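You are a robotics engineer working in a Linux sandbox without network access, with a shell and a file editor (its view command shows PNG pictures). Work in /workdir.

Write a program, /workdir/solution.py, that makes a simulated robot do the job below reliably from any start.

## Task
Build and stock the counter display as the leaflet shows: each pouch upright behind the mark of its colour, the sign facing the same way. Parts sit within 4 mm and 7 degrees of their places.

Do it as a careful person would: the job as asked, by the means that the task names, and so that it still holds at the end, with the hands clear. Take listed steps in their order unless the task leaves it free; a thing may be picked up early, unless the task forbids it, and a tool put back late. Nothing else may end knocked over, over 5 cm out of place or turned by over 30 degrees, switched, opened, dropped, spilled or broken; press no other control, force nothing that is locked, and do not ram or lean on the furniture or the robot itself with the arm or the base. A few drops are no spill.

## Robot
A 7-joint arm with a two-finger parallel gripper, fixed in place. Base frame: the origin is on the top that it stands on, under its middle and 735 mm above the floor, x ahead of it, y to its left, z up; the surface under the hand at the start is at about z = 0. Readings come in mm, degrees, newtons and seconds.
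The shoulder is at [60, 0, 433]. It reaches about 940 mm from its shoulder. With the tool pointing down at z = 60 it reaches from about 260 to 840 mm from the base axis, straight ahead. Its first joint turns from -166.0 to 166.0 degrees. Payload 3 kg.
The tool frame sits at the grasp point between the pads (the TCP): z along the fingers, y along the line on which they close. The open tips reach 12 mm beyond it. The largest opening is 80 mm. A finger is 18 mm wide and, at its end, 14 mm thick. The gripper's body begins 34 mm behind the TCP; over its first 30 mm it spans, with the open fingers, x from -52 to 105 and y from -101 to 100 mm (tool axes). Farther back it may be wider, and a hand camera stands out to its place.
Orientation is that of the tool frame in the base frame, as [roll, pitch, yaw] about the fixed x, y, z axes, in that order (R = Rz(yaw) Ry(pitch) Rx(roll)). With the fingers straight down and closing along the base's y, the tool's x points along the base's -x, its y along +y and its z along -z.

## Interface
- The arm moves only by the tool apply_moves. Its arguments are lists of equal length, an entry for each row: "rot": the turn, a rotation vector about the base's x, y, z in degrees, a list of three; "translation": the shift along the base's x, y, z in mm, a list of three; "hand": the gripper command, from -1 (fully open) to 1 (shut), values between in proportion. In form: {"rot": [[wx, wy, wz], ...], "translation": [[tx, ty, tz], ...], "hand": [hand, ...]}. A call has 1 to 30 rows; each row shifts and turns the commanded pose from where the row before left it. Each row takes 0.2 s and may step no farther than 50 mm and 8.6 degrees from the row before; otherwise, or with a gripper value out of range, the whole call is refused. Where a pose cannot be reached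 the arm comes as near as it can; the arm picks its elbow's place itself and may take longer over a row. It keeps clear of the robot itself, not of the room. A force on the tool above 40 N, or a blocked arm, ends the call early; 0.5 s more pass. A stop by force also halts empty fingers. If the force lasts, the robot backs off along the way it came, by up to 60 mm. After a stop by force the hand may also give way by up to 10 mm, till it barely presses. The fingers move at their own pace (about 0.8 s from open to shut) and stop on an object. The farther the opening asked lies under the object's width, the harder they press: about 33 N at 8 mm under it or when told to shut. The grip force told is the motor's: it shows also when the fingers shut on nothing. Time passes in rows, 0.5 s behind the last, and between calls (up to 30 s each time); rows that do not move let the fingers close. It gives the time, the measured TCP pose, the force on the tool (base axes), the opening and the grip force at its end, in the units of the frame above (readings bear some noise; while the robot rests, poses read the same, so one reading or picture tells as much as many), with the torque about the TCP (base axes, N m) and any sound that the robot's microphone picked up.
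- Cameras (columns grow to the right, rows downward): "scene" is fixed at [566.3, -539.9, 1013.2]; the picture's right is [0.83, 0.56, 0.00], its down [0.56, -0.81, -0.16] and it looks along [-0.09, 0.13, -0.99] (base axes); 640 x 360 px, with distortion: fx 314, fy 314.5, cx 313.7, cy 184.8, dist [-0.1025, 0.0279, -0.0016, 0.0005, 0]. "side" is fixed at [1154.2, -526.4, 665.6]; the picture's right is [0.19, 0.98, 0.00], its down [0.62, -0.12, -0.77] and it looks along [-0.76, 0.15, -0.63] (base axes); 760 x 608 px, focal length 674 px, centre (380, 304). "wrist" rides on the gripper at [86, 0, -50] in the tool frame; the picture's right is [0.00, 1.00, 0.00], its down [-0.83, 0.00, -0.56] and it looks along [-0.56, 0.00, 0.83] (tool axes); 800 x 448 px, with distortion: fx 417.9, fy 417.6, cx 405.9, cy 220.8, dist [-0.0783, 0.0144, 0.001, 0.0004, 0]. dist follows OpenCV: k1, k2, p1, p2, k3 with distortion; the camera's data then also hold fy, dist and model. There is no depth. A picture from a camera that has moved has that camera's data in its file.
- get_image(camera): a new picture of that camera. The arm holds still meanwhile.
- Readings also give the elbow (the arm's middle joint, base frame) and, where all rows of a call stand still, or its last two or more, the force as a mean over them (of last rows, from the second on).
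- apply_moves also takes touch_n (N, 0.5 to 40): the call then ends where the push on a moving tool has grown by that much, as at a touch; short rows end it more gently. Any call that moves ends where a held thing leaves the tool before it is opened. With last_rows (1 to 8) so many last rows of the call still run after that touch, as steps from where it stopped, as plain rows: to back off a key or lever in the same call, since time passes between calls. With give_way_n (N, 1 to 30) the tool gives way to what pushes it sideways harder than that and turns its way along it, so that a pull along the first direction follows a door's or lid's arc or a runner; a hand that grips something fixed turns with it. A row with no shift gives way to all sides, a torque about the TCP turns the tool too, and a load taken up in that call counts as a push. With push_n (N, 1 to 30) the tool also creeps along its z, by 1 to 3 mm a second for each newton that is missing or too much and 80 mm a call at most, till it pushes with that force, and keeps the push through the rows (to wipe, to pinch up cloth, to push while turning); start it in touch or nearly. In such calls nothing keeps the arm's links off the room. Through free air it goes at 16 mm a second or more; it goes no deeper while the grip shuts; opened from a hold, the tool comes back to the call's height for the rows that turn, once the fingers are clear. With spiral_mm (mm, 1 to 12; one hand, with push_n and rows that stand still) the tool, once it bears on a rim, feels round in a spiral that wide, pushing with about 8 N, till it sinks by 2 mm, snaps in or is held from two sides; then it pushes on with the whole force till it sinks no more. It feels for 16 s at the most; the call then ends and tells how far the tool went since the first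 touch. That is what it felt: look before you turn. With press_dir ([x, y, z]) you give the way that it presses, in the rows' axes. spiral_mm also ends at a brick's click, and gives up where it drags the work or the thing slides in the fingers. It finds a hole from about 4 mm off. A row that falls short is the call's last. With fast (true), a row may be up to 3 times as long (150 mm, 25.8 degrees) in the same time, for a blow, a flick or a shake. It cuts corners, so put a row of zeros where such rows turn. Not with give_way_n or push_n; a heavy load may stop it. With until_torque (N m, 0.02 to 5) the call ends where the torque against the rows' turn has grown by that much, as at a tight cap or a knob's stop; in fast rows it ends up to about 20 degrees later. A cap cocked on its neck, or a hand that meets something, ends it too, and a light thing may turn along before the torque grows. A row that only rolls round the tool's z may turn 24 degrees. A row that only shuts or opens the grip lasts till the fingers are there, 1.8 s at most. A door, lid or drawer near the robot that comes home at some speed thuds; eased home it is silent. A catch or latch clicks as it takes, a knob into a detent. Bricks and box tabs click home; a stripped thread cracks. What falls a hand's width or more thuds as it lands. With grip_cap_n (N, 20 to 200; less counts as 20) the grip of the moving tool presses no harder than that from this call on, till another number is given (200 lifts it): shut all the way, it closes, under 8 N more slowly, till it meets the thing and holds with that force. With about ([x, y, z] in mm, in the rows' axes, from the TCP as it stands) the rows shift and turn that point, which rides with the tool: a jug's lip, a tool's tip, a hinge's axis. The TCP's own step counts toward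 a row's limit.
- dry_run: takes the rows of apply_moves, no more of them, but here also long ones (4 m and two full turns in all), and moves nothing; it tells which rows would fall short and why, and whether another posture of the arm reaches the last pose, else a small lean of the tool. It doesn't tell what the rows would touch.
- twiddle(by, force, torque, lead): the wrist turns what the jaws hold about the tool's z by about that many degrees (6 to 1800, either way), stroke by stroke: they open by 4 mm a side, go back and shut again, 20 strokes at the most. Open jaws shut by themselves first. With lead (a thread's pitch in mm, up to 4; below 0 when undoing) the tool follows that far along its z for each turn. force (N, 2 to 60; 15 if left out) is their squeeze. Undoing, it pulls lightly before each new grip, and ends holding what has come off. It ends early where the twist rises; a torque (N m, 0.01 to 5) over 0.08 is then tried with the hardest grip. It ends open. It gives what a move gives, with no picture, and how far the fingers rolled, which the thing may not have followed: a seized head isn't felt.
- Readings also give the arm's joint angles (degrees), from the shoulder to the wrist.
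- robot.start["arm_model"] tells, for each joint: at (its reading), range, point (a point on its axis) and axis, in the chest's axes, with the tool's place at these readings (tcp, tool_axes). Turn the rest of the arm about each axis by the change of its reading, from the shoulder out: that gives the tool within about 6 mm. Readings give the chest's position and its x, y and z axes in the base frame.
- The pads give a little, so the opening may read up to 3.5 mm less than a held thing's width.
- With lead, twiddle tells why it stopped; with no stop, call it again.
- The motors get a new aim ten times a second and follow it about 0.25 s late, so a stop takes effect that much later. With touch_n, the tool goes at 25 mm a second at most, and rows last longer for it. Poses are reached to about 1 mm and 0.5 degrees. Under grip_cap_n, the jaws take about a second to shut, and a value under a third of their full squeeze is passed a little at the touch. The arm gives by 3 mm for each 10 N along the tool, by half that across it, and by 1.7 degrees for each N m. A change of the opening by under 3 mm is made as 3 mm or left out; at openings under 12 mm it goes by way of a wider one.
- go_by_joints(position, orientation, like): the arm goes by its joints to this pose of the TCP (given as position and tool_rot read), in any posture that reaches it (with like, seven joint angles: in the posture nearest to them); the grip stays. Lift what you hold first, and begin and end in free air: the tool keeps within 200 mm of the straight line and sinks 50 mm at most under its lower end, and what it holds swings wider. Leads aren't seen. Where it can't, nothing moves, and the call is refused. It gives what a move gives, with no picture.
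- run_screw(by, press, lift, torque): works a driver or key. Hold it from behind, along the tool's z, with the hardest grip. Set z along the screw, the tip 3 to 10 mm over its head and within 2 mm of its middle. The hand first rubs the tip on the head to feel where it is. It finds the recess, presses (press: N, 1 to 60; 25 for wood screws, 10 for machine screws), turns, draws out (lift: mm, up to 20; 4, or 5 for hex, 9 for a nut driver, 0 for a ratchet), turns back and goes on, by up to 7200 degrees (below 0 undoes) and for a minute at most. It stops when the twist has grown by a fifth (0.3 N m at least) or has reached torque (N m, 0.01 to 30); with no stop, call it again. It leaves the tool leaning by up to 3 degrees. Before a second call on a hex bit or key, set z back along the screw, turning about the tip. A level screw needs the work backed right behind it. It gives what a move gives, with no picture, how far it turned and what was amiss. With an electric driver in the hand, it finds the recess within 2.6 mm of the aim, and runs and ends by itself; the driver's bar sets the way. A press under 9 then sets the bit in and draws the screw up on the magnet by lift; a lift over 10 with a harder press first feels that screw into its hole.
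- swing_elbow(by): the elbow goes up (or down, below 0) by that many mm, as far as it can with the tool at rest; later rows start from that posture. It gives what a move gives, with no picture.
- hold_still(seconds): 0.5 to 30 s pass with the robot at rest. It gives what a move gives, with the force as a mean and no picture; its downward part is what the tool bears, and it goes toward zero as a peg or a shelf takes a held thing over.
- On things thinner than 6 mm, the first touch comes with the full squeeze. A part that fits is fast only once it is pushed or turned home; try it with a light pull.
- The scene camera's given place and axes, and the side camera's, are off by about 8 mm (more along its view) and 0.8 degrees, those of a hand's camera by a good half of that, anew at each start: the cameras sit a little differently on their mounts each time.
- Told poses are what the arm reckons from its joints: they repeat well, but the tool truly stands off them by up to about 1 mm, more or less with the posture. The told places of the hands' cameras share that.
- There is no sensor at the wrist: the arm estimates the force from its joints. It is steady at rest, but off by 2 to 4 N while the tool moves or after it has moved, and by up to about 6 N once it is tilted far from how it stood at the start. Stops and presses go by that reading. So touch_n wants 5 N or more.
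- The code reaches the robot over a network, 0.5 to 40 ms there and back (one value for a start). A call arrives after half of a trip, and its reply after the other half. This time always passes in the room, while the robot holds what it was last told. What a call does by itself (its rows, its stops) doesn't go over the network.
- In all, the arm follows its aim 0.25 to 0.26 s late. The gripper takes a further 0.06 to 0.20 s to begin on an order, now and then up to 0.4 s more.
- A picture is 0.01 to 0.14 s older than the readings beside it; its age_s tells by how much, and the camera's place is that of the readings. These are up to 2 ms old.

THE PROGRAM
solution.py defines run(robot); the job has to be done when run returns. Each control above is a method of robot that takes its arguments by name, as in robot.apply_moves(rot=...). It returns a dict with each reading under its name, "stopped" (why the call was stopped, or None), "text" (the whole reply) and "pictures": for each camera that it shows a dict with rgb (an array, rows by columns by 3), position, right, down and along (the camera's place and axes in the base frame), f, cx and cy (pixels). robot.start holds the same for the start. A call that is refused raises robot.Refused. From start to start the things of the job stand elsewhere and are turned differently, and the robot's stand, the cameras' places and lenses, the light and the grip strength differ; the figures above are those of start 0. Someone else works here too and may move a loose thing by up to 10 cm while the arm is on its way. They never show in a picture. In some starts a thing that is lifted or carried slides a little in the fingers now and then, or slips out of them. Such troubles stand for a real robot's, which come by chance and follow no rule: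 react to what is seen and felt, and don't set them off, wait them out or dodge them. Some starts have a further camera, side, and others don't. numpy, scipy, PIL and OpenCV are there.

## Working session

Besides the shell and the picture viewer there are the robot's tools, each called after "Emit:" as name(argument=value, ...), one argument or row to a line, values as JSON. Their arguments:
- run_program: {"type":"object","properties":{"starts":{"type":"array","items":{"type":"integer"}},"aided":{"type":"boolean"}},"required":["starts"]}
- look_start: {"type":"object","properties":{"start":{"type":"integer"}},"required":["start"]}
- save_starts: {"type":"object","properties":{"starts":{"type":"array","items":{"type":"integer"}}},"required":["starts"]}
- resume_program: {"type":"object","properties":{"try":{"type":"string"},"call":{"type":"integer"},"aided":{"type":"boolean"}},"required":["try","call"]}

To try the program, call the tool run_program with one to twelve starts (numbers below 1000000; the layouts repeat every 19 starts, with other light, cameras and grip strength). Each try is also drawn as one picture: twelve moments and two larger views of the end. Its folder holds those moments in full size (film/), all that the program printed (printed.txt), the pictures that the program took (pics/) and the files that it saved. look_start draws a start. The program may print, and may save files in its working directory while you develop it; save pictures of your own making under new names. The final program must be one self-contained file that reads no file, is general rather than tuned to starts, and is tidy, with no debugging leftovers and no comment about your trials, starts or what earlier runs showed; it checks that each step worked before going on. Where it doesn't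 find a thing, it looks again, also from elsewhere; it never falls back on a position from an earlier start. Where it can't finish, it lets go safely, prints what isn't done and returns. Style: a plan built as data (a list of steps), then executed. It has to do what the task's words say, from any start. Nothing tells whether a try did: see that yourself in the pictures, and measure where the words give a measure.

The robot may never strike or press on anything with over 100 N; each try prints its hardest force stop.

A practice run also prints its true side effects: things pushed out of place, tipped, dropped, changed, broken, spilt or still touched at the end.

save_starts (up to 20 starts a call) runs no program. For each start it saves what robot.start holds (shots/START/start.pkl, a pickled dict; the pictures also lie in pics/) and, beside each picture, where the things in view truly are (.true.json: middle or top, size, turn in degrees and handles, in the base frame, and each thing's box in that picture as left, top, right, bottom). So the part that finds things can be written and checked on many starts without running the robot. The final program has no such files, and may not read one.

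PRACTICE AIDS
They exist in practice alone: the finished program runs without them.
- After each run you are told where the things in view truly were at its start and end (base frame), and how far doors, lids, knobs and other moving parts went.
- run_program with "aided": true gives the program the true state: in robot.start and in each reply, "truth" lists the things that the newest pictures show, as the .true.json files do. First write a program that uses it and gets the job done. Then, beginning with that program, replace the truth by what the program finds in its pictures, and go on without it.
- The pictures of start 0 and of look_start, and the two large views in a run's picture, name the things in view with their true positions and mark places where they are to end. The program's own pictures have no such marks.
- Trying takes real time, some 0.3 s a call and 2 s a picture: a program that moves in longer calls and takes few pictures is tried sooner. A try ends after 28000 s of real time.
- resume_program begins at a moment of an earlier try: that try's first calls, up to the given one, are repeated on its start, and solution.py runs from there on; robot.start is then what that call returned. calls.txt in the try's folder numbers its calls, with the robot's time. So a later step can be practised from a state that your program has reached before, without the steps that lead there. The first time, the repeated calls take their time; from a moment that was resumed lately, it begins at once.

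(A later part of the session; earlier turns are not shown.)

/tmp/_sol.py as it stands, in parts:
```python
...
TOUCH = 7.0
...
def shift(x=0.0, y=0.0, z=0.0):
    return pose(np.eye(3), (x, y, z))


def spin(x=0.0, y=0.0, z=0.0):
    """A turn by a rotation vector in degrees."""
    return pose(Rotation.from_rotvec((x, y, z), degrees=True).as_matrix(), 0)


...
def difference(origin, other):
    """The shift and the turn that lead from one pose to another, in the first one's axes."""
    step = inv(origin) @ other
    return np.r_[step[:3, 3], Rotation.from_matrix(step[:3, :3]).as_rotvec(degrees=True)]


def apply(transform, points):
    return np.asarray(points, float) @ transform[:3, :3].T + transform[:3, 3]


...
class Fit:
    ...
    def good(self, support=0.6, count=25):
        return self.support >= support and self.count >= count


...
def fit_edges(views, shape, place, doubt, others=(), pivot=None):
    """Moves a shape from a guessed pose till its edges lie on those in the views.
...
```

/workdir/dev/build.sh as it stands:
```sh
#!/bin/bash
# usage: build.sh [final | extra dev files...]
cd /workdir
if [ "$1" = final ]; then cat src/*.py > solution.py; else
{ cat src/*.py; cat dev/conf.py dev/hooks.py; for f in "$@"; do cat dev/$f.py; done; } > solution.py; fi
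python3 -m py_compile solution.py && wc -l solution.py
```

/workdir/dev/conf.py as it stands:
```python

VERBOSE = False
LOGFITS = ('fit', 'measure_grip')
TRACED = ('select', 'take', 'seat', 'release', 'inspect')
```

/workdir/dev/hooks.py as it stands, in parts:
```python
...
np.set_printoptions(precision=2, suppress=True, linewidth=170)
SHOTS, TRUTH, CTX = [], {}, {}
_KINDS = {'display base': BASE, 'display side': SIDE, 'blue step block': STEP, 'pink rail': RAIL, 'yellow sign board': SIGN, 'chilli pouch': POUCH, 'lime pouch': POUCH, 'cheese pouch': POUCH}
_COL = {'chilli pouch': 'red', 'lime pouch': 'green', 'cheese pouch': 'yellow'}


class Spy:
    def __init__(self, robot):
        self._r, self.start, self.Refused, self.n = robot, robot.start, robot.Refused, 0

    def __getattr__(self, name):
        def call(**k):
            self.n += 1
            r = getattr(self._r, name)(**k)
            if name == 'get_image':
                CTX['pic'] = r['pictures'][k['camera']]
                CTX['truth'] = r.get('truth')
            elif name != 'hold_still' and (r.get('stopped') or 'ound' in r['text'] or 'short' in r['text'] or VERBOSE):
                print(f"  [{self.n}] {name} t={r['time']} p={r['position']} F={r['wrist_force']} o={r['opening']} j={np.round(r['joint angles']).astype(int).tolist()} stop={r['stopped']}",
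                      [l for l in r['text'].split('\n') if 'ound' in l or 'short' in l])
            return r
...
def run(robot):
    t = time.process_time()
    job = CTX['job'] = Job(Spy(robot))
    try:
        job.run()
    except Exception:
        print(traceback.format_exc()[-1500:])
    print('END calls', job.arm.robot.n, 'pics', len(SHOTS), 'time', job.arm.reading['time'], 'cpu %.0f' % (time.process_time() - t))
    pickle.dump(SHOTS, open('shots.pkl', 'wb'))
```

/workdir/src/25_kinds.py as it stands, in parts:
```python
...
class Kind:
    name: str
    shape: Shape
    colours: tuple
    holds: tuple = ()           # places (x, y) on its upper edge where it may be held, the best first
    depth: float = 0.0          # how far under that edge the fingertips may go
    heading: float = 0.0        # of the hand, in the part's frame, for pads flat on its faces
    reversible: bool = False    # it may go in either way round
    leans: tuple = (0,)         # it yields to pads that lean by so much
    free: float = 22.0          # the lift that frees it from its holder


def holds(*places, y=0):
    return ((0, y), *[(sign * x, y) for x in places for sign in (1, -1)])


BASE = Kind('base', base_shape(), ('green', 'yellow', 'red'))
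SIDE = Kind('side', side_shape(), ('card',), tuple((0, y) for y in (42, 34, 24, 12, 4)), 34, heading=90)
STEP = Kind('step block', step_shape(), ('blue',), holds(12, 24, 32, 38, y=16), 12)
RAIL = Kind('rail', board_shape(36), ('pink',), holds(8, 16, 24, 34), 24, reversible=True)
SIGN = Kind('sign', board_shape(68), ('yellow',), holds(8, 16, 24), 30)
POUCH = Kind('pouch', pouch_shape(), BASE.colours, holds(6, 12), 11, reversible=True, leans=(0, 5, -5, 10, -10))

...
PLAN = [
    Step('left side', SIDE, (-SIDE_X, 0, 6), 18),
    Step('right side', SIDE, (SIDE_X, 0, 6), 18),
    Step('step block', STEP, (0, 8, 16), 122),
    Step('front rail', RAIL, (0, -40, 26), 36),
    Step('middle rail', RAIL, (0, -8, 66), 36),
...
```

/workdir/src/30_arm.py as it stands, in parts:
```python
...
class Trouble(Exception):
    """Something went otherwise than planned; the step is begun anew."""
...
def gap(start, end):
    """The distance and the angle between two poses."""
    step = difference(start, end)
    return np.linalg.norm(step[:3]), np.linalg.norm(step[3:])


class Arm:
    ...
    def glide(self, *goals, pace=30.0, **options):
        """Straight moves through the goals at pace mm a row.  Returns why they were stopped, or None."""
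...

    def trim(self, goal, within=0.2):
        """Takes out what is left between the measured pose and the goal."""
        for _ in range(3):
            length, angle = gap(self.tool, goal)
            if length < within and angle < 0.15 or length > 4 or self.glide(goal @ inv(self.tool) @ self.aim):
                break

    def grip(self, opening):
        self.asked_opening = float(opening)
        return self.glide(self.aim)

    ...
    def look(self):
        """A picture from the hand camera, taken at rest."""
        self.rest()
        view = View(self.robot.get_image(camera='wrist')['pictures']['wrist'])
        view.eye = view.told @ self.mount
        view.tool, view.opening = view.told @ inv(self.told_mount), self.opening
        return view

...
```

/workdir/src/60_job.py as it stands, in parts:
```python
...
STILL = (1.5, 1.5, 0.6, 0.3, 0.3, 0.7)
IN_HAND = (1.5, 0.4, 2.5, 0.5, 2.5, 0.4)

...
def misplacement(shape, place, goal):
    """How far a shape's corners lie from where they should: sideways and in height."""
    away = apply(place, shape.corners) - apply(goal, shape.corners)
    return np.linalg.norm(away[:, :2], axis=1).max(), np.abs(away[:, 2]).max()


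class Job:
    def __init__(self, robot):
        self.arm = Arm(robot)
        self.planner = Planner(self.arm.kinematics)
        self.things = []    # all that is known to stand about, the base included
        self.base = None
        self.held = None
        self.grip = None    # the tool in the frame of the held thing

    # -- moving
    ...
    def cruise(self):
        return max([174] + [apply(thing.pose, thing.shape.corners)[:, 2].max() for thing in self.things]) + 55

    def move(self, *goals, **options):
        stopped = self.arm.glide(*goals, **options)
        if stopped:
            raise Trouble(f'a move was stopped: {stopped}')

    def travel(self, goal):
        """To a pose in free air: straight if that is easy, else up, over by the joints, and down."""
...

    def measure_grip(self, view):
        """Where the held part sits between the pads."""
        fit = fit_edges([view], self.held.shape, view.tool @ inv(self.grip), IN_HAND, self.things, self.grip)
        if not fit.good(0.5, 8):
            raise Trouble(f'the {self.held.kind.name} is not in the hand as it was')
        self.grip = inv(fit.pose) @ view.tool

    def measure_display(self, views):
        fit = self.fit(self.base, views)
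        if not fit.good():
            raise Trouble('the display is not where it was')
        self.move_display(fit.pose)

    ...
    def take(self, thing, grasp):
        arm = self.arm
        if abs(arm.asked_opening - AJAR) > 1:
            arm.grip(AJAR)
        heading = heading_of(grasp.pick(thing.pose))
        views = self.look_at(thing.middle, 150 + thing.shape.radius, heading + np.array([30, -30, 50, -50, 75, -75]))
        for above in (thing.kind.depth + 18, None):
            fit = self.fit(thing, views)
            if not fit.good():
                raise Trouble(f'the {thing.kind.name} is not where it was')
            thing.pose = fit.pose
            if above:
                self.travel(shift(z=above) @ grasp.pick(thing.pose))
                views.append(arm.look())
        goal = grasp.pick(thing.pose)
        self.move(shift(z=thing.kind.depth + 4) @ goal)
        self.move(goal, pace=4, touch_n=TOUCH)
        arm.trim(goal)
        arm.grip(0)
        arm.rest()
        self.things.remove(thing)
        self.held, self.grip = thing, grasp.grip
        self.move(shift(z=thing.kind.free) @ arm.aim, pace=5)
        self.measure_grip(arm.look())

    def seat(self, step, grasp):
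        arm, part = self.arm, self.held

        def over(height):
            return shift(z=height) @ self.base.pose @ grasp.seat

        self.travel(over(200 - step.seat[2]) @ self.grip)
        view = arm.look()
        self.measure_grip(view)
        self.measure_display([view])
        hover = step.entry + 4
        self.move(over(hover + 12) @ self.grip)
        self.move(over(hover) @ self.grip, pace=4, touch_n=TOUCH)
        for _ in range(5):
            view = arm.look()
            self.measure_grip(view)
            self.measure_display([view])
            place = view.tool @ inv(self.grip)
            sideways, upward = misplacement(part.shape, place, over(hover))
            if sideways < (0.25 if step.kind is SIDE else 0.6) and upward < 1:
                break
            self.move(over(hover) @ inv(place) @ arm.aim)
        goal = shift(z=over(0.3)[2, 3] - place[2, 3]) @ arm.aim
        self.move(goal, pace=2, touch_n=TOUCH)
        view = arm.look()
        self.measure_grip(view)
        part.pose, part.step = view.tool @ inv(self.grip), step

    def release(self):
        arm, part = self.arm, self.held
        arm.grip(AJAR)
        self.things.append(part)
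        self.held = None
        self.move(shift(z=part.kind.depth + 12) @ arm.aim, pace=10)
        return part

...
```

```bash
cd /workdir; python3 - <<'E'
p='src/30_arm.py'; s=open(p).read()
a=s.index('    def trim('); b=s.index('    def grip(')
s=s[:a]+'''    def trim(self, goal, lead=(0, 0, 0), within=0.5):
        """Brings a point in the tool's frame to its place at the goal; the joints stick too much for a finer turn."""
        for _ in range(4):
            miss = apply(goal, lead) - apply(self.tool, lead)
            if gap(self.tool, goal)[1] > 0.6:
                stopped = self.glide(goal @ inv(self.tool) @ self.aim)
            elif np.linalg.norm(miss * (1, 1, 0.6)) > within:
                stopped = self.glide(shift(*0.8 * miss) @ self.aim)
            else:
                return
            if stopped:
                return

'''+s[b:]
open(p,'w').write(s)

p='src/25_kinds.py'; s=open(p).read()
s=s.replace("    free: float = 22.0 ","    hops: tuple = ()            # sideways offsets (x, y) to try when it won't go in\n    free: float = 22.0 ")
s=s.replace('''def holds(*places, y=0):
    return ((0, y), *[(sign * x, y) for x in places for sign in (1, -1)])
''','''def both_ways(*places, y=0):
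    return ((0, y), *[(sign * x, y) for x in places for sign in (1, -1)])
''').replace("holds(","both_ways(")
s=s.replace("34, heading=90)","34, heading=90,\n            hops=both_ways(0.4, 0.2, 0.8, 0.5, 1.2, 1.7))")
s=s.replace("y=16), 12)","y=16), 12, hops=NUDGES)").replace("24, reversible=True)","24, reversible=True, hops=NUDGES)").replace("(8, 16, 24), 30)","(8, 16, 24), 30, hops=NUDGES)")
s=s.replace("leans=(0, 5, -5, 10, -10))","leans=(0, 5, -5, 10, -10),\n             hops=NUDGES)")
s=s.replace("BASE = Kind(","NUDGES = ((0, 0), (0, 0), (2.5, 0.8), (-2.5, -0.8), (2.5, -0.8), (-2.5, 0.8), (5.5, 0), (-5.5, 0))\nBASE = Kind(")
open(p,'w').write(s)

p='src/60_job.py'; s=open(p).read()
s=s.replace("IN_HAND = (1.5, 0.4, 2.5, 0.5, 2.5, 0.4)","FIRM = (0.6, 0.8, 0.6, 0.5, 0.4, 0.4)\nSLID = (3, 0.8, 6, 0.6, 4, 0.5)")
s=s.replace("        self.grip = None    # the tool in the frame of the held thing\n","        self.grip = None    # the tool in the frame of the held thing, as last seen\n        self.taken = None   # the same, as it was taken or after it last slid\n")
a=s.index('    def measure_grip('); b=s.index('    def measure_display(')
s=s[:a]+'''    def measure_grip(self, view):
        """Where the held part sits between the pads."""
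        place = view.tool @ inv(self.taken)
        firm, slid = (fit_edges([view], self.held.shape, place, doubt, self.things, self.taken) for doubt in (FIRM, SLID))
        fit = slid if slid.support > firm.support + 0.12 else firm
        if not fit.good(0.4, 8):
            raise Trouble(f'the {self.held.kind.name} is not in the hand as it was')
        self.grip = inv(fit.pose) @ view.tool
        if fit is slid:
            self.taken = self.grip

'''+s[b:]
s=s.replace("self.held, self.grip = thing, grasp.grip","self.held, self.grip, self.taken = thing, grasp.grip, grasp.grip")
a=s.index('    def seat('); b=s.index('    def release(')
s=s[:a]+'''    def tool_for(self, place):
        """The tool's pose with the held part at a pose in the base's frame."""
        return self.base.pose @ place @ self.grip

    def sight(self):
        """Measures the held part and the display in one picture.  Returns the part's pose in the base's frame."""
        view = self.arm.look()
        self.measure_grip(view)
        self.measure_display([view])
        return inv(self.base.pose) @ view.tool @ inv(self.grip)

    def feel(self, *places):
        """Moves the held part slowly through poses in the base's frame.  False if it meets something."""
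        lag = self.arm.aim @ inv(self.arm.tool)
        return not self.arm.glide(*[lag @ self.tool_for(place) for place in places], pace=2, touch_n=TOUCH)

    def hover(self, place, lead, within):
        self.move(self.tool_for(place), pace=6)
        self.arm.trim(self.tool_for(place), apply(inv(self.grip), lead), within)

    def slot_in(self, seat, entry, hop):
        """A side has next to no play, so its back corner goes in first and is drawn to the slot's end."""
        corner = (0, 53, 0)

        def tilted(y, z, tilt):
            return shift(hop[0], y, entry + z) @ seat @ shift(*corner) @ spin(x=-tilt) @ inv(shift(*corner))

        self.hover(tilted(-2.5, 2.5, 4), corner, 0.25)
        return (self.feel(tilted(-2.5, -4.5, 4))
                and self.feel(tilted(1.5, -4.5, 4), tilted(2.5, -4.5, 1), tilted(2, -6, 0), tilted(1, -9, 0),
                              tilted(0, 0.3 - entry, 0)))

    def set_in(self, seat, entry, hop):
        self.hover(shift(*hop, entry + 3) @ seat, (0, 0, 0), 0.5)
        return self.feel(shift(*hop, entry - 6) @ seat, shift(*np.clip(hop, -1, 1), 0.3) @ seat)

    def seat(self, step, grasp):
        part, seat = self.held, grasp.seat
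        self.travel(self.tool_for(shift(z=200 - step.seat[2]) @ seat))
        self.sight()
        self.move(self.tool_for(shift(z=step.entry + 16) @ seat))
        self.move(self.tool_for(shift(z=step.entry + 6) @ seat), pace=4, touch_n=TOUCH)
        self.sight()
        for hop in step.kind.hops:
            through = (self.slot_in if step.kind is SIDE else self.set_in)(seat, step.entry, hop)
            place = self.sight()
            print('   hop', hop, through, difference(seat, place))
            if misplacement(part.shape, place, seat)[1] < 2.5:
                part.pose, part.step = self.base.pose @ place, step
                return
            self.move(shift(z=seat[2, 3] + step.entry + 3 - place[2, 3]) @ self.arm.aim, pace=6)
        raise Trouble(f'the {step.name} will not go in')

'''+s[b:]
open(p,'w').write(s)
E
dev/build.sh aided
```

```text
1155 solution.py
```

Emit:
run_program(
  starts=[4,0],
  aided=true,
)

```text
start 4: the program ran to its end; ended at 211 s after 188 calls; force stops 0; side effects: cd side0 is still touched; picture: runs/008_start4/film.png
truly, at the start (base frame, mm): display base middle [401.0, 373.0, 12.0], turned 98.0 degrees; display side middle [707.0, 257.0, 90.0], turned 180.0 degrees; display side middle [617.0, 257.0, 90.0], turned 180.0 degrees; blue step block middle [66.0, 490.0, 37.0], turned -178.0 degrees; pink rail middle [658.0, 470.0, 24.0], turned 180.0 degrees; pink rail middle [658.0, 430.0, 24.0], turned 180.0 degrees; pink rail middle [658.0, 390.0, 24.0], turned 180.0 degrees; yellow sign board middle [658.0, 350.0, 40.0], turned 180.0 degrees; chilli pouch middle [149.0, 430.0, 52.0], turned -178.0 degrees; lime pouch middle [69.0, 427.0, 52.0], turned -178.0 degrees; cheese pouch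 middle [-11.0, 424.0, 52.0], turned -178.0 degrees; cheese pouch middle [152.0, 350.0, 52.0], turned -178.0 degrees; chilli pouch middle [72.0, 347.0, 52.0], turned -178.0 degrees; lime pouch middle [-8.0, 344.0, 52.0], turned -178.0 degrees; pouch tray middle [70.0, 382.0, 13.0], turned -178.0 degrees
truly, at the end (base frame, mm): display base middle [399.0, 373.0, 12.0], turned 97.0 degrees; display side middle [406.0, 276.0, 112.0], turned 97.0 degrees; display side middle [617.0, 257.0, 90.0], turned 180.0 degrees; blue step block middle [66.0, 490.0, 37.0], turned -178.0 degrees; pink rail middle [658.0, 470.0, 24.0], turned 180.0 degrees; pink rail middle [658.0, 430.0, 24.0], turned 180.0 degrees; pink rail middle [658.0, 390.0, 24.0], turned 180.0 degrees; yellow sign board middle [658.0, 350.0, 40.0], turned 180.0 degrees; chilli pouch middle [149.0, 430.0, 52.0], turned -178.0 degrees; lime pouch middle [69.0, 427.0, 52.0], turned -178.0 degrees; cheese pouch middle [-11.0, 424.0, 52.0], turned -178.0 degrees; cheese pouch middle [152.0, 350.0, 52.0], turned -178.0 degrees; chilli pouch middle [72.0, 347.0, 52.0], turned -178.0 degrees; lime pouch middle [-8.0, 344.0, 52.0], turned -178.0 degrees; counter display leaflet middle [421.0, 40.0, 133.0], turned 178.0 degrees; display parts tray middle [658.0, 345.0, 13.0], turned 180.0 degrees
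ged by as much as was asked; the commanded pose now lies on the row's line, as far along as the tool got []
    fit fit ['base'] v[29] d=[ 0.04 -0.01  0.16 -0.01  0.03 -0.05] s=0.96 n=421 sd=[0.07 0.08 0.12 0.06 0.06 0.04]
   hop (-0.5, 0) False [-0.8  -2.8  23.03 -4.17  0.08 -0.07]
  [162] apply_moves t=190.7 p=[360.0, 272.6, 171.1] F=[0.8, 2.5, 0.8] o=5.8 j=[42, 11, -1, 156, -10, 10, 44] stop=stopped in row 3: the force on the tool changed by as much as was asked; the commanded pose now lies on the row's line, as far along as the tool got []
    fit fit ['base'] v[30] d=[-0.29 -0.06 -0.02  0.   -0.    0.  ] s=0.95 n=449 sd=[0.07 0.08 0.11 0.06 0.07 0.04]
   hop (1.2, 0) False [ 1.47 -2.17 22.86 -4.11  0.12 -0.15]
  [171] apply_moves t=197.6 p=[360.9, 269.9, 171.0] F=[2.0, 0.2, 1.2] o=5.8 j=[42, 10, -1, 156, -10, 10, 43] stop=stopped in row 3: the force on the tool changed by as much as was asked; the commanded pose now lies on the row's line, as far along as the tool got []
    fit fit ['base'] v[31] d=[ 0.01  0.09 -0.15 -0.01  0.03  0.01] s=0.96 n=421 sd=[0.07 0.08 0.11 0.06 0.06 0.04]
   hop (-1.2, 0) False [-1.12 -2.35 22.78 -3.98  0.01 -0.13]
  [180] apply_moves t=204.6 p=[359.8, 272.3, 170.9] F=[1.7, 0.5, 0.4] o=5.8 j=[42, 11, -1, 156, -10, 10, 44] stop=stopped in row 3: the force on the tool changed by as much as was asked; the commanded pose now lies on the row's line, as far along as the tool got []
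    fit fit ['base'] v[32] d=[ 0.08 -0.09  0.61 -0.01 -0.05 -0.01] s=0.96 n=448 sd=[0.06 0.08 0.11 0.06 0.06 0.04]
   hop (1.7, 0) False [ 0.89 -1.65 22.67 -3.92  0.09 -0.14]
  [185] apply_moves t=208.5 p=[360.6, 269.0, 171.2] F=[0.6, 0.1, 1.6] o=5.8 j=[42, 10, -1, 156, -10, 10, 44] stop=stopped in row 3: the force on the tool changed by as much as was asked; the commanded pose now lies on the row's line, as far along as the tool got []
    fit fit ['base'] v[33] d=[-0.03 -0.01 -0.39 -0.    0.09 -0.03] s=0.98 n=423 sd=[0.06 0.08 0.11 0.06 0.06 0.04]
   hop (-1.7, 0) False [-2.29 -1.72 22.49 -3.84 -0.   -0.14]
Traceback (most recent call last):
  File "solution.py", line 1122, in run
    job.run()
    ~~~~~~~^^
  File "solution.py", line 1037, in run
    self.seat(step, grasp)
    ~~~~~~~~~^^^^^^^^^^^^^
  File "solution.py", line 1107, in wrapped
    r = f(self, *a, **k)
  File "solution.py", line 1013, in seat
    raise Trouble(f'the {step.name} will not go in')
<run_path>.Trouble: the left side will not go in

END calls 188 pics 34 time 210.7 cpu 16

start 0: the program ran to its end; ended at 210 s after 191 calls; force stops 0; side effects: cd side1 is still touched; picture: runs/008_start0/film.png
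truly, at the start (base frame, mm): display base middle [481.0, -293.0, 12.0], turned 82.0 degrees; display side middle [153.0, -216.0, 90.0], turned 4.0 degrees; display side middle [242.0, -211.0, 90.0], turned 4.0 degrees; blue step block middle [730.0, -412.0, 37.0], turned -3.0 degrees; pink rail middle [216.0, -426.0, 24.0], turned 4.0 degrees; pink rail middle [214.0, -386.0, 24.0], turned 4.0 degrees; pink rail middle [211.0, -346.0, 24.0], turned 4.0 degrees; yellow sign board middle [209.0, -306.0, 40.0], turned 4.0 degrees; chilli pouch middle [653.0, -344.0, 52.0], turned -3.0 degrees; lime pouch middle [733.0, -349.0, 52.0], turned -3.0 degrees; cheese pouch middle [813.0, -353.0, 52.0], turned -3.0 degrees; cheese pouch middle [657.0, -265.0, 52.0], turned -3.0 degrees; chilli pouch middle [737.0, -269.0, 52.0], turned -3.0 degrees; lime pouch middle [817.0, -273.0, 52.0], turned -3.0 degrees; display parts tray middle [208.0, -301.0, 13.0], turned 4.0 degrees
truly, at the end (base frame, mm): display base middle [478.0, -292.0, 12.0], turned 81.0 degrees; display side middle [153.0, -216.0, 90.0], turned 4.0 degrees; display side middle [458.0, -387.0, 111.0], turned 81.0 degrees; blue step block middle [730.0, -412.0, 37.0], turned -3.0 degrees; pink rail middle [216.0, -426.0, 24.0], turned 4.0 degrees; pink rail middle [214.0, -386.0, 24.0], turned 4.0 degrees; pink rail middle [211.0, -346.0, 24.0], turned 4.0 degrees; yellow sign board middle [209.0, -306.0, 40.0], turned 4.0 degrees; chilli pouch middle [653.0, -344.0, 52.0], turned -3.0 degrees; lime pouch middle [733.0, -349.0, 52.0], turned -3.0 degrees; cheese pouch middle [813.0, -353.0, 52.0], turned -3.0 degrees; cheese pouch middle [657.0, -265.0, 52.0], turned -3.0 degrees; chilli pouch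 middle [737.0, -269.0, 52.0], turned -3.0 degrees; lime pouch middle [817.0, -273.0, 52.0], turned -3.0 degrees; display parts tray middle [208.0, -301.0, 13.0], turned 4.0 degrees; pouch tray middle [735.0, -304.0, 13.0], turned -3.0 degrees
 as was asked; the commanded pose now lies on the row's line, as far along as the tool got []
    fit fit ['base'] v[29] d=[-0.06 -0.21  0.25  0.07 -0.09  0.01] s=0.90 n=325 sd=[0.06 0.06 0.13 0.12 0.07 0.03]
   hop (-0.5, 0) False [ 0.5  -2.19 21.83 -4.03 -0.15  0.16]
  [165] apply_moves t=189.4 p=[454.5, -383.9, 121.9] F=[1.8, 0.6, 1.3] o=5.6 j=[-40, 37, -3, 113, -10, 45, -25] stop=stopped in row 4: the force on the tool changed by as much as was asked; the commanded pose now lies on the row's line, as far along as the tool got []
    fit fit ['base'] v[30] d=[ 0.12  0.1   0.02 -0.05  0.05 -0.05] s=0.98 n=328 sd=[0.06 0.06 0.13 0.12 0.07 0.03]
   hop (1.2, 0) False [ 1.74 -1.86 21.71 -3.41 -0.35 -0.15]
  [170] apply_moves t=193.5 p=[454.1, -386.2, 122.2] F=[0.3, -2.3, 1.8] o=5.6 j=[-40, 37, -3, 114, -10, 44, -25] stop=stopped in row 4: the force on the tool changed by as much as was asked; the commanded pose now lies on the row's line, as far along as the tool got []
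    fit fit ['base'] v[31] d=[ 0.17  0.12 -0.07 -0.03  0.06 -0.01] s=0.99 n=324 sd=[0.06 0.06 0.13 0.12 0.07 0.03]
   hop (-1.2, 0) False [-0.94 -1.68 21.1  -3.58  0.05 -0.17]
  [179] apply_moves t=200.9 p=[454.5, -382.9, 122.1] F=[1.4, -1.4, 0.9] o=5.6 j=[-39, 37, -3, 114, -10, 44, -25] stop=stopped in row 4: the force on the tool changed by as much as was asked; the commanded pose now lies on the row's line, as far along as the tool got []
    fit fit ['base'] v[32] d=[-0.25 -0.23 -0.03 -0.04 -0.    0.02] s=0.99 n=329 sd=[0.06 0.06 0.13 0.12 0.07 0.03]
   hop (1.7, 0) False [ 2.41 -1.13 21.05 -3.49 -0.08  0.26]
  [188] apply_moves t=208.2 p=[454.6, -386.5, 122.3] F=[0.4, 0.3, 0.8] o=5.6 j=[-40, 37, -3, 114, -10, 43, -25] stop=stopped in row 4: the force on the tool changed by as much as was asked; the commanded pose now lies on the row's line, as far along as the tool got []
    fit fit ['base'] v[33] d=[ 0.01  0.36  0.12  0.01  0.04 -0.03] s=0.99 n=324 sd=[0.06 0.06 0.14 0.12 0.07 0.03]
   hop (-1.7, 0) False [-1.87 -1.36 21.03 -3.7   0.11 -0.25]
Traceback (most recent call last):
  File "solution.py", line 1122, in run
    job.run()
    ~~~~~~~^^
  File "solution.py", line 1037, in run
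    self.seat(step, grasp)
    ~~~~~~~~~^^^^^^^^^^^^^
  File "solution.py", line 1107, in wrapped
    r = f(self, *a, **k)
  File "solution.py", line 1013, in seat
    raise Trouble(f'the {step.name} will not go in')
<run_path>.Trouble: the left side will not go in

END calls 191 pics 34 time 210.3 cpu 15
```

```bash
cd /workdir; for r in 008_start4 008_start0; do grep -E "hop|measure_grip|grasp|\] apply" runs/$r/printed.txt | sed 's/stop=stopped in/ /; s/: the force.*//' | cut -c1-150 | head -22; done; python3 dev/shots.py 8 2 1.2 0 21 22 23 24
```

```text
    grasp [  0.  42. 146.] z [-0. -0. -1.] x [ 0.  1. -0.] lean 0 cost 0.3 at [705.76 256.27   5.7 ] seat [-95.2   0.    6. ] cpu 2.3
  [80] apply_moves t=115.1 p=[365.2, 270.5, 170.4] F=[0.4, 1.3, 0.1] o=5.8 j=[45, 11, -4, 156, -8, 9, 41]   row 4
   hop (0, 0) False [-0.07 -3.15 22.23 -4.04 -0.18 -0.08]
  [90] apply_moves t=124.4 p=[366.3, 272.0, 167.1] F=[3.9, -0.2, 0.2] o=5.8 j=[42, 12, 0, 154, -4, 12, 37]   row 8
   hop (0.4, 0) False [ 0.08  0.42 17.   -1.75  0.18  0.08]
  [99] apply_moves t=131.2 p=[364.7, 271.7, 170.8] F=[0.3, 0.8, 1.6] o=5.8 j=[43, 11, -2, 156, -6, 10, 40]   row 2
   hop (-0.4, 0) False [ 1.42 -3.04 21.95 -3.39 -0.3   0.27]
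  [108] apply_moves t=138.2 p=[362.6, 272.4, 171.0] F=[1.0, 0.0, 1.3] o=5.8 j=[46, 11, -4, 156, -9, 10, 43]   row 3
   hop (0.2, 0) False [ 0.25 -2.36 22.73 -4.05  0.31 -0.07]
  [115] apply_moves t=147.0 p=[370.3, 272.5, 156.7] F=[0.2, 0.3, 2.6] o=5.8 j=[40, 14, 1, 153, -2, 13, 35]   row 16
   hop (-0.2, 0) False [-0.17 -1.1   5.11 -0.25  0.16  0.  ]
  [124] apply_moves t=154.5 p=[361.8, 272.2, 170.9] F=[0.4, 1.3, 1.1] o=5.8 j=[44, 11, -3, 156, -9, 10, 42]   row 3
   hop (0.8, 0) False [ 1.09 -2.45 22.65 -4.17 -0.01 -0.17]
  [134] apply_moves t=165.0 p=[369.2, 271.4, 156.9] F=[0.0, 1.4, 1.4] o=5.8 j=[38, 14, 2, 153, -3, 13, 36]   row 14
   hop (-0.8, 0) False [-0.15  0.03  5.07 -0.04 -0.16  0.15]
  [144] apply_moves t=176.3 p=[368.3, 273.4, 156.8] F=[0.9, 0.4, 2.6] o=5.8 j=[38, 14, 3, 153, -4, 14, 37]   row 15
   hop (0.5, 0) False [-0.04  0.    5.06  0.02  0.58 -0.02]
  [153] apply_moves t=183.8 p=[360.6, 270.5, 171.1] F=[0.1, 2.3, 0.4] o=5.8 j=[42, 10, -1, 156, -10, 10, 44]   row 3
   hop (-0.5, 0) False [-0.8  -2.8  23.03 -4.17  0.08 -0.07]
  [162] apply_moves t=190.7 p=[360.0, 272.6, 171.1] F=[0.8, 2.5, 0.8] o=5.8 j=[42, 11, -1, 156, -10, 10, 44]   row 3
   hop (1.2, 0) False [ 1.47 -2.17 22.86 -4.11  0.12 -0.15]
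  [171] apply_moves t=197.6 p=[360.9, 269.9, 171.0] F=[2.0, 0.2, 1.2] o=5.8 j=[42, 10, -1, 156, -10, 10, 43]   row 3
    grasp [ 0.   4.  95.5] z [ 0.    0.37 -0.93] x [0.   0.93 0.37] lean 0 cost 2.4 at [ 243.84 -210.16    5.61] seat [-95.2   0.    6. ] cpu 2.5
  [84] apply_moves t=114.3 p=[462.0, -386.0, 105.9] F=[0.0, -0.3, 3.3] o=5.6 j=[-39, 41, -3, 108, -13, 50, -23]   row 14
   hop (0, 0) False [-0.35  0.2   4.23  0.38  0.16  0.19]
  [93] apply_moves t=122.3 p=[457.8, -384.0, 122.4] F=[0.1, -0.5, -0.8] o=5.6 j=[-40, 37, -2, 113, -12, 46, -24]   row 4
   hop (0.4, 0) False [ 1.14 -2.16 22.37 -3.64  0.19 -0.43]
  [103] apply_moves t=132.9 p=[461.4, -386.5, 105.5] F=[0.5, -0.3, 2.0] o=5.6 j=[-38, 42, -3, 108, -12, 50, -23]   row 15
   hop (-0.4, 0) False [-0.12 -0.8   3.8   0.17 -0.38  0.21]
  [110] apply_moves t=139.2 p=[456.6, -384.1, 122.3] F=[-0.9, -1.5, 2.2] o=5.6 j=[-40, 37, -2, 113, -11, 45, -24]   row 4
   hop (0.2, 0) False [-0.04 -1.78 21.52 -4.2   0.19 -0.11]
  [119] apply_moves t=149.0 p=[459.4, -385.8, 105.5] F=[-0.4, -0.9, 2.2] o=5.6 j=[-38, 41, -3, 108, -12, 50, -23]   row 15
   hop (-0.2, 0) False [ 0.07 -1.06  3.76 -0.11 -0.12  0.49]
  [128] apply_moves t=156.8 p=[455.0, -384.4, 121.7] F=[-0.1, -1.6, -0.3] o=5.6 j=[-39, 37, -3, 113, -11, 46, -24]   row 4
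   hop (0.8, 0) False [-0.01 -2.31 21.74 -3.75  0.29 -0.51]
  [138] apply_moves t=167.5 p=[459.0, -386.0, 105.6] F=[-0.1, -0.2, 0.7] o=5.6 j=[-38, 41, -4, 108, -12, 50, -23]   row 15
   hop (-0.8, 0) False [-0.13 -0.91  4.19  0.05 -0.25  0.19]
  [147] apply_moves t=175.3 p=[454.4, -383.7, 122.6] F=[0.6, 0.8, 3.7] o=5.6 j=[-39, 37, -3, 113, -10, 45, -24]   row 4
   hop (0.5, 0) False [ 1.5  -1.6  22.21 -3.9   0.23 -0.26]
  [156] apply_moves t=182.4 p=[454.3, -385.4, 122.1] F=[-0.1, -0.7, 2.6] o=5.6 j=[-39, 37, -3, 113, -11, 46, -24]   row 4
   hop (-0.5, 0) False [ 0.5  -2.19 21.83 -4.03 -0.15  0.16]
  [165] apply_moves t=189.4 p=[454.5, -383.9, 121.9] F=[1.8, 0.6, 1.3] o=5.6 j=[-40, 37, -3, 113, -10, 45, -25]   row 4
   hop (1.2, 0) False [ 1.74 -1.86 21.71 -3.41 -0.35 -0.15]
  [170] apply_moves t=193.5 p=[454.1, -386.2, 122.2] F=[0.3, -2.3, 1.8] o=5.6 j=[-40, 37, -3, 114, -10, 44, -25]   row 4
```

View /tmp/v.png

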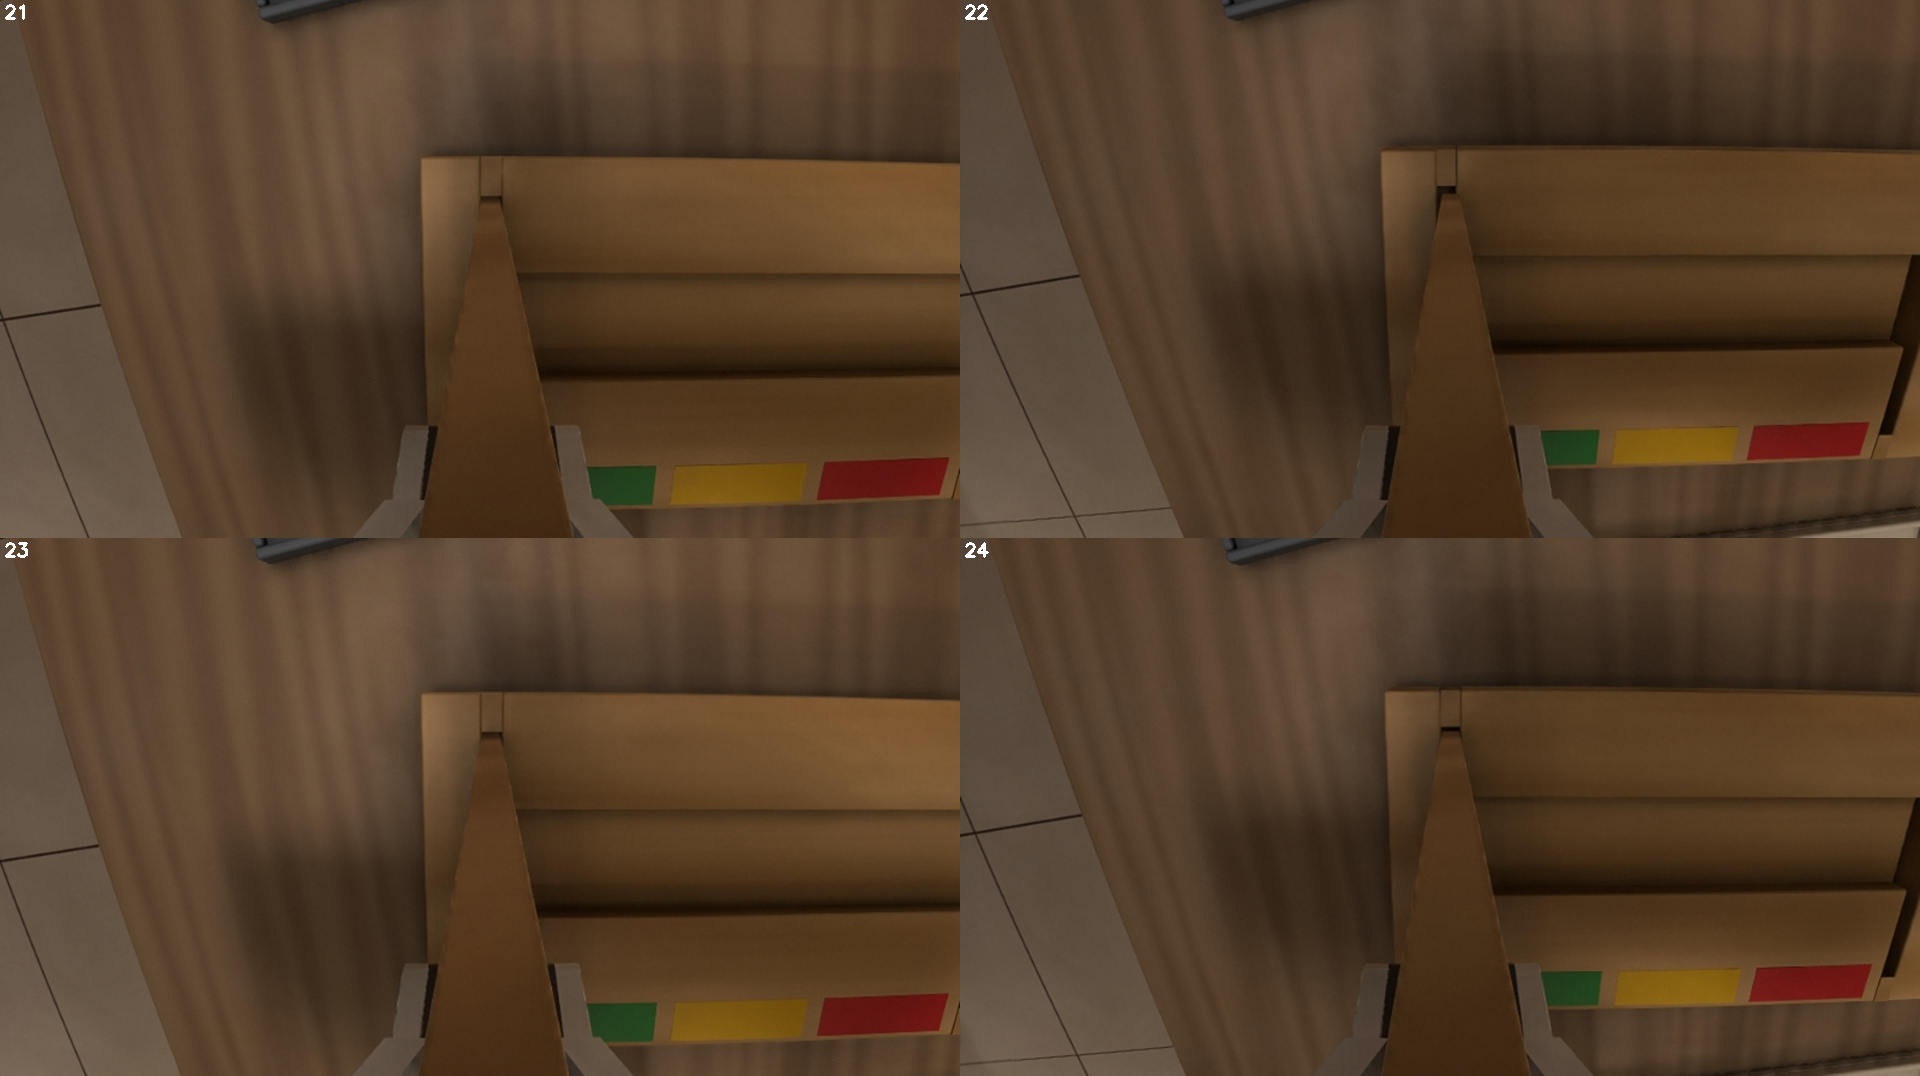

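```bash
cd /workdir; python3 - <<'E'
p='src/25_kinds.py'; s=open(p).read()
s=s.replace("0, 6), 18)","0, 10), 14)").replace("(0, 8, 16), 122","(0, 8, 16), 126").replace("-40, 26)","-40, 30)").replace("-8, 66)","-8, 70)").replace("101.2","105.2").replace("64), 74","64), 78").replace("24), 78","24), 82").replace("138)","142)")
s=s.replace("hops=both_ways(0.4, 0.2, 0.8, 0.5, 1.2, 1.7)","hops=2 * both_ways(0.3, 0.1, 0.6) + both_ways(1, 1.5)")
open(p,'w').write(s)
p='src/60_job.py'; s=open(p).read()
a=s.index('    def feel('); b=s.index('    def release(')
s=s[:a]+'''    def feel(self, *places, touch=TOUCH):
        """Moves the held part slowly through poses in the base's frame.  False if it meets something."""
        lag = self.arm.aim @ inv(self.arm.tool)
        return not self.arm.glide(*[lag @ self.tool_for(place) for place in places], pace=2, touch_n=touch)

    def hover(self, place, lead, within):
        self.move(self.tool_for(place), pace=6)
        self.arm.trim(self.tool_for(place), apply(inv(self.grip), lead), within)

    def slot_in(self, seat, entry, hop):
        """A side has next to no play, so its back corner goes in first and is drawn to the slot's end."""
        corner = (0, 53, 0)

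        def tilted(y, z, tilt, x=0.0):
            return shift(x, y, entry + z) @ seat @ shift(*corner) @ spin(x=-tilt) @ inv(shift(*corner))

        for offset in (hop[0], hop[0] / 2):
            self.hover(tilted(-2.5, 2, 4, offset), corner, 0.25)
            if self.feel(tilted(-2.5, -4.5, 4, offset)):
                return self.feel(tilted(1, -4.5, 4), tilted(1.3, -4.5, 1), tilted(0.8, -7, 0), tilted(0, 0.3 - entry, 0),
                                 touch=TOUCH + 3)
        return False

    def set_in(self, seat, entry, hop):
        self.hover(shift(*hop, entry + 3) @ seat, (0, 0, 0), 0.5)
        return self.feel(shift(*hop, entry - 6) @ seat, shift(*np.clip(hop, -1, 1), 0.3) @ seat)

    def seat(self, step, grasp):
        part, seat = self.held, grasp.seat
        self.travel(self.tool_for(shift(z=205 - step.seat[2]) @ seat))
        self.sight()
        self.move(self.tool_for(shift(z=step.entry + 16) @ seat))
        self.move(self.tool_for(shift(z=step.entry + 6) @ seat), pace=4, touch_n=TOUCH)
        self.sight()
        for hop in step.kind.hops:
            through = (self.slot_in if step.kind is SIDE else self.set_in)(seat, step.entry, hop)
            place = self.sight()
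            print('   hop', hop, through, difference(seat, place))
            if misplacement(part.shape, place, seat)[1] < 2.5:
                part.pose, part.step = self.base.pose @ place, step
                return
            self.move(shift(z=max(0, seat[2, 3] + step.entry + 3 - place[2, 3])) @ self.arm.aim, pace=6)
        raise Trouble(f'the {step.name} will not go in')

'''+s[b:]
s=s.replace("max([174]","max([178]")
open(p,'w').write(s)
p='dev/hooks.py'; s=open(p).read()
s=s.replace("SHOTS, TRUTH, CTX = [], {}, {}","""SHOTS, TRUTH, CTX = [], {}, {}
import builtins
_LOG = []


def print(*a, **k):
    _LOG.append(' '.join(str(x) for x in a))
    if sys._getframe(1).f_code.co_name in SPEAK:
        builtins.print(*a)

""")
s=s.replace("    pickle.dump(SHOTS","    open('log.txt', 'w').write('\\n'.join(_LOG) + '\\n')\n    pickle.dump(SHOTS")
s=s.replace("print(traceback.format_exc()[-1500:])","print(traceback.format_exc()[-500:])").replace("stop={r['stopped']}","stop={str(r['stopped'])[:60]}")
open(p,'w').write(s)
E
echo "SPEAK = ('run', 'inspect')" >> dev/conf.py
dev/build.sh aided
```

```text
1169 solution.py
```

Emit:
run_program(
  starts=[4],
  aided=true,
)

```text
start 4: the program ran to its end; ended at 213 s after 161 calls; force stops 0; side effects: cd step is still touched; picture: runs/009_start4/film.png
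truly, at the start (base frame, mm): display base middle [401.0, 373.0, 12.0], turned 98.0 degrees; display side middle [707.0, 257.0, 90.0], turned 180.0 degrees; display side middle [617.0, 257.0, 90.0], turned 180.0 degrees; blue step block middle [66.0, 490.0, 37.0], turned -178.0 degrees; pink rail middle [658.0, 470.0, 24.0], turned 180.0 degrees; pink rail middle [658.0, 430.0, 24.0], turned 180.0 degrees; pink rail middle [658.0, 390.0, 24.0], turned 180.0 degrees; yellow sign board middle [658.0, 350.0, 40.0], turned 180.0 degrees; chilli pouch middle [149.0, 430.0, 52.0], turned -178.0 degrees; lime pouch middle [69.0, 427.0, 52.0], turned -178.0 degrees; cheese pouch middle [-11.0, 424.0, 52.0], turned -178.0 degrees; cheese pouch middle [152.0, 350.0, 52.0], turned -178.0 degrees; chilli pouch middle [72.0, 347.0, 52.0], turned -178.0 degrees; lime pouch middle [-8.0, 344.0, 52.0], turned -178.0 degrees; pouch tray middle [70.0, 382.0, 13.0], turned -178.0 degrees
truly, at the end (base frame, mm): display base middle [400.0, 373.0, 12.0], turned 98.0 degrees; display side middle [387.0, 467.0, 94.0], turned 98.0 degrees; display side middle [414.0, 279.0, 94.0], turned 98.0 degrees; blue step block middle [391.0, 371.0, 236.0], turned 98.0 degrees; pink rail middle [658.0, 470.0, 24.0], turned 180.0 degrees; pink rail middle [658.0, 430.0, 24.0], turned 180.0 degrees; pink rail middle [658.0, 390.0, 24.0], turned 180.0 degrees; yellow sign board middle [658.0, 350.0, 40.0], turned 180.0 degrees; chilli pouch middle [149.0, 430.0, 52.0], turned -178.0 degrees; lime pouch middle [69.0, 427.0, 52.0], turned -178.0 degrees; cheese pouch middle [-11.0, 424.0, 52.0], turned -178.0 degrees; cheese pouch middle [152.0, 350.0, 52.0], turned -178.0 degrees; chilli pouch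 middle [72.0, 347.0, 52.0], turned -178.0 degrees; lime pouch middle [-8.0, 344.0, 52.0], turned -178.0 degrees; display parts tray middle [658.0, 345.0, 13.0], turned 180.0 degrees; pouch tray middle [70.0, 382.0, 13.0], turned -178.0 degrees
left side off by [ 1.  -1.1 -0.2 -0.1 -0.4 -0.5] 0.91 220
right side off by [ 1.  -0.7 -0.   0.1 -0.1 -0.4] 0.89 223
 File "solution.py", line 1039, in run
    self.seat(step, grasp)
    ~~~~~~~~~^^^^^^^^^^^^^
  File "solution.py", line 1120, in wrapped
    r = f(self, *a, **k)
  File "solution.py", line 1003, in seat
    self.sight()
    ~~~~~~~~~~^^
  File "solution.py", line 970, in sight
    self.measure_display([view])
    ~~~~~~~~~~~~~~~~~~~~^^^^^^^^
  File "solution.py", line 916, in measure_display
    raise Trouble('the display is not where it was')
<run_path>.Trouble: the display is not where it was

END calls 161 pics 35 time 212.6 cpu 20
```

```bash
cd /workdir; tail -n +14 runs/009_start4/log.txt | cut -c1-170 | head -48; python3 dev/shots.py 9 2 1.2 1 29 32 33 34
```

```text
    fit fit ['pouch'] v[13, 14, 15] d=[ 1.18  0.73 -0.48 -0.04  0.01  0.35] s=0.68 n=143 sd=[0.22 0.18 0.39 0.28 0.29 0.5 ]
[53] t=77.0 select left side
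    grasp [  0.  42. 146.] z [-0. -0. -1.] x [ 0.  1. -0.] lean 0 cost 0.3 at [615.72 256.9    6.55] seat [-95.2   0.   10. ] cpu 2.4
[53] t=77.0 take
    fit fit ['side'] v[16] d=[-0.2  -0.32 -0.11  0.02 -0.08 -0.09] s=0.85 n=231 sd=[0.1  0.11 0.36 0.07 0.09 0.14]
    fit fit ['side'] v[16, 17] d=[-0.12  0.1   0.4   0.05 -0.    0.05] s=0.87 n=359 sd=[0.04 0.06 0.14 0.05 0.04 0.06]
[67] t=98.3 seat left side
    fit fit ['base'] v[19] d=[ 0.11  0.82 -0.46  0.12 -0.08  0.04] s=0.93 n=386 sd=[0.07 0.09 0.24 0.13 0.13 0.05]
    fit fit ['base'] v[20] d=[ 0.14 -0.83  0.21 -0.03 -0.05  0.04] s=0.91 n=452 sd=[0.06 0.07 0.12 0.06 0.07 0.04]
  [83] apply_moves t=119.8 p=[372.8, 272.0, 156.4] F=[1.4, 1.0, 2.2] o=5.8 j=[39, 14, 2, 153, -2, 13, 34] stop=stopped in row 13: the force on the tool changed by as much
    fit fit ['base'] v[21] d=[ 0.01 -0.05  0.42 -0.08  0.02 -0.04] s=0.97 n=407 sd=[0.06 0.07 0.11 0.06 0.06 0.04]
   hop (0, 0) False [ 0.06 -1.66  0.82 -0.35 -0.05  0.02]
[85] t=120.8 release
[87] t=124.1 inspect
    fit fit ['base'] v[22] d=[ 0.07  0.4  -0.23 -0.05  0.09 -0.05] s=0.97 n=334 sd=[0.1  0.06 0.24 0.14 0.11 0.04]
    fit fit ['side'] v[22] d=[ 0.38 -1.04 -0.22 -0.05 -0.4  -0.53] s=0.91 n=220 sd=[0.2  0.19 0.58 0.09 0.25 0.35]
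left side off by [ 1.  -1.1 -0.2 -0.1 -0.4 -0.5] 0.91 220
[90] t=126.7 select right side
    grasp [  0.  42. 146.] z [-0. -0. -1.] x [ 0.  1. -0.] lean 0 cost 0.3 at [705.75 256.53   6.42] seat [95.2  0.  10. ] cpu 0.5
[90] t=126.7 take
    fit fit ['side'] v[23] d=[-0.06  0.01 -0.    0.08 -0.08 -0.13] s=0.85 n=232 sd=[0.1  0.09 0.34 0.07 0.09 0.14]
    fit fit ['side'] v[23, 24] d=[-0.09  0.07  0.37  0.06  0.02  0.03] s=0.86 n=359 sd=[0.04 0.06 0.14 0.05 0.04 0.06]
[103] t=142.2 seat right side
    fit fit ['base'] v[26] d=[-0.82  0.18 -0.41  0.08  0.07 -0.03] s=0.93 n=305 sd=[0.07 0.12 0.31 0.18 0.18 0.06]
    fit fit ['base'] v[27] d=[-0.08 -0.92  0.3  -0.02  0.04  0.01] s=0.94 n=371 sd=[0.06 0.1  0.15 0.09 0.1  0.05]
    fit fit ['base'] v[28] d=[-0.01 -0.02 -0.18 -0.12  0.04 -0.02] s=0.91 n=366 sd=[0.06 0.16 0.22 0.13 0.09 0.05]
   hop (0, 0) True [ 0.46 -1.63  1.98 -0.7  -0.13 -0.02]
  [128] apply_moves t=171.1 p=[338.5, 459.5, 171.2] F=[-0.1, 1.5, -0.4] o=5.8 j=[53, 24, 5, 131, -14, 23, 62] stop=stopped in row 2: the force on the tool changed by as m
    fit fit ['base'] v[29] d=[ 0.11 -0.05 -0.17 -0.05 -0.04  0.11] s=0.88 n=366 sd=[0.06 0.16 0.23 0.14 0.09 0.05]
   hop (0.3, 0) True [ 0.69 -0.75  1.72 -0.24 -0.09  0.03]
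[137] t=180.2 release
[139] t=183.1 inspect
    fit fit ['base'] v[30] d=[-0.06  0.98  0.11 -0.06 -0.09  0.14] s=0.98 n=208 sd=[0.11 0.1  0.32 0.25 0.18 0.06]
    fit fit ['side'] v[30] d=[ 0.76 -0.9  -0.05  0.14 -0.14 -0.44] s=0.89 n=223 sd=[0.22 0.22 0.67 0.1  0.26 0.36]
right side off by [ 1.  -0.7 -0.   0.1 -0.1 -0.4] 0.89 223
[142] t=185.8 select step block
    grasp [32.  16.  64.5] z [ 0.  0. -1.] x [-1.  0. -0.] lean 0 cost 3.3 at [ 65.05 490.18   6.2 ] seat [ 0.  8. 16.] cpu 2.6
[142] t=185.8 take
    fit fit ['step block'] v[31] d=[-0.71  0.04  0.38 -0.25 -0.14 -0.08] s=1.00 n=286 sd=[0.08 0.05 0.23 0.08 0.18 0.05]
    fit fit ['step block'] v[31, 32] d=[-0.03  0.04 -0.14 -0.09  0.12  0.05] s=0.95 n=403 sd=[0.08 0.03 0.09 0.07 0.11 0.03]
[156] t=204.5 seat step block
    fit fit ['base'] v[34] d=[ 0.  0.  0. -0.  0.  0.] s=0.00 n=0 sd=[inf inf inf inf inf inf]
 File "solution.py", line 1039, in run
    self.seat(step, grasp)
    ~~~~~~~~~^^^^^^^^^^^^^
  File "solution.py", line 1120, in wrapped
    r = f(self, *a, **k)
  File "solution.py", line 1003, in seat
```

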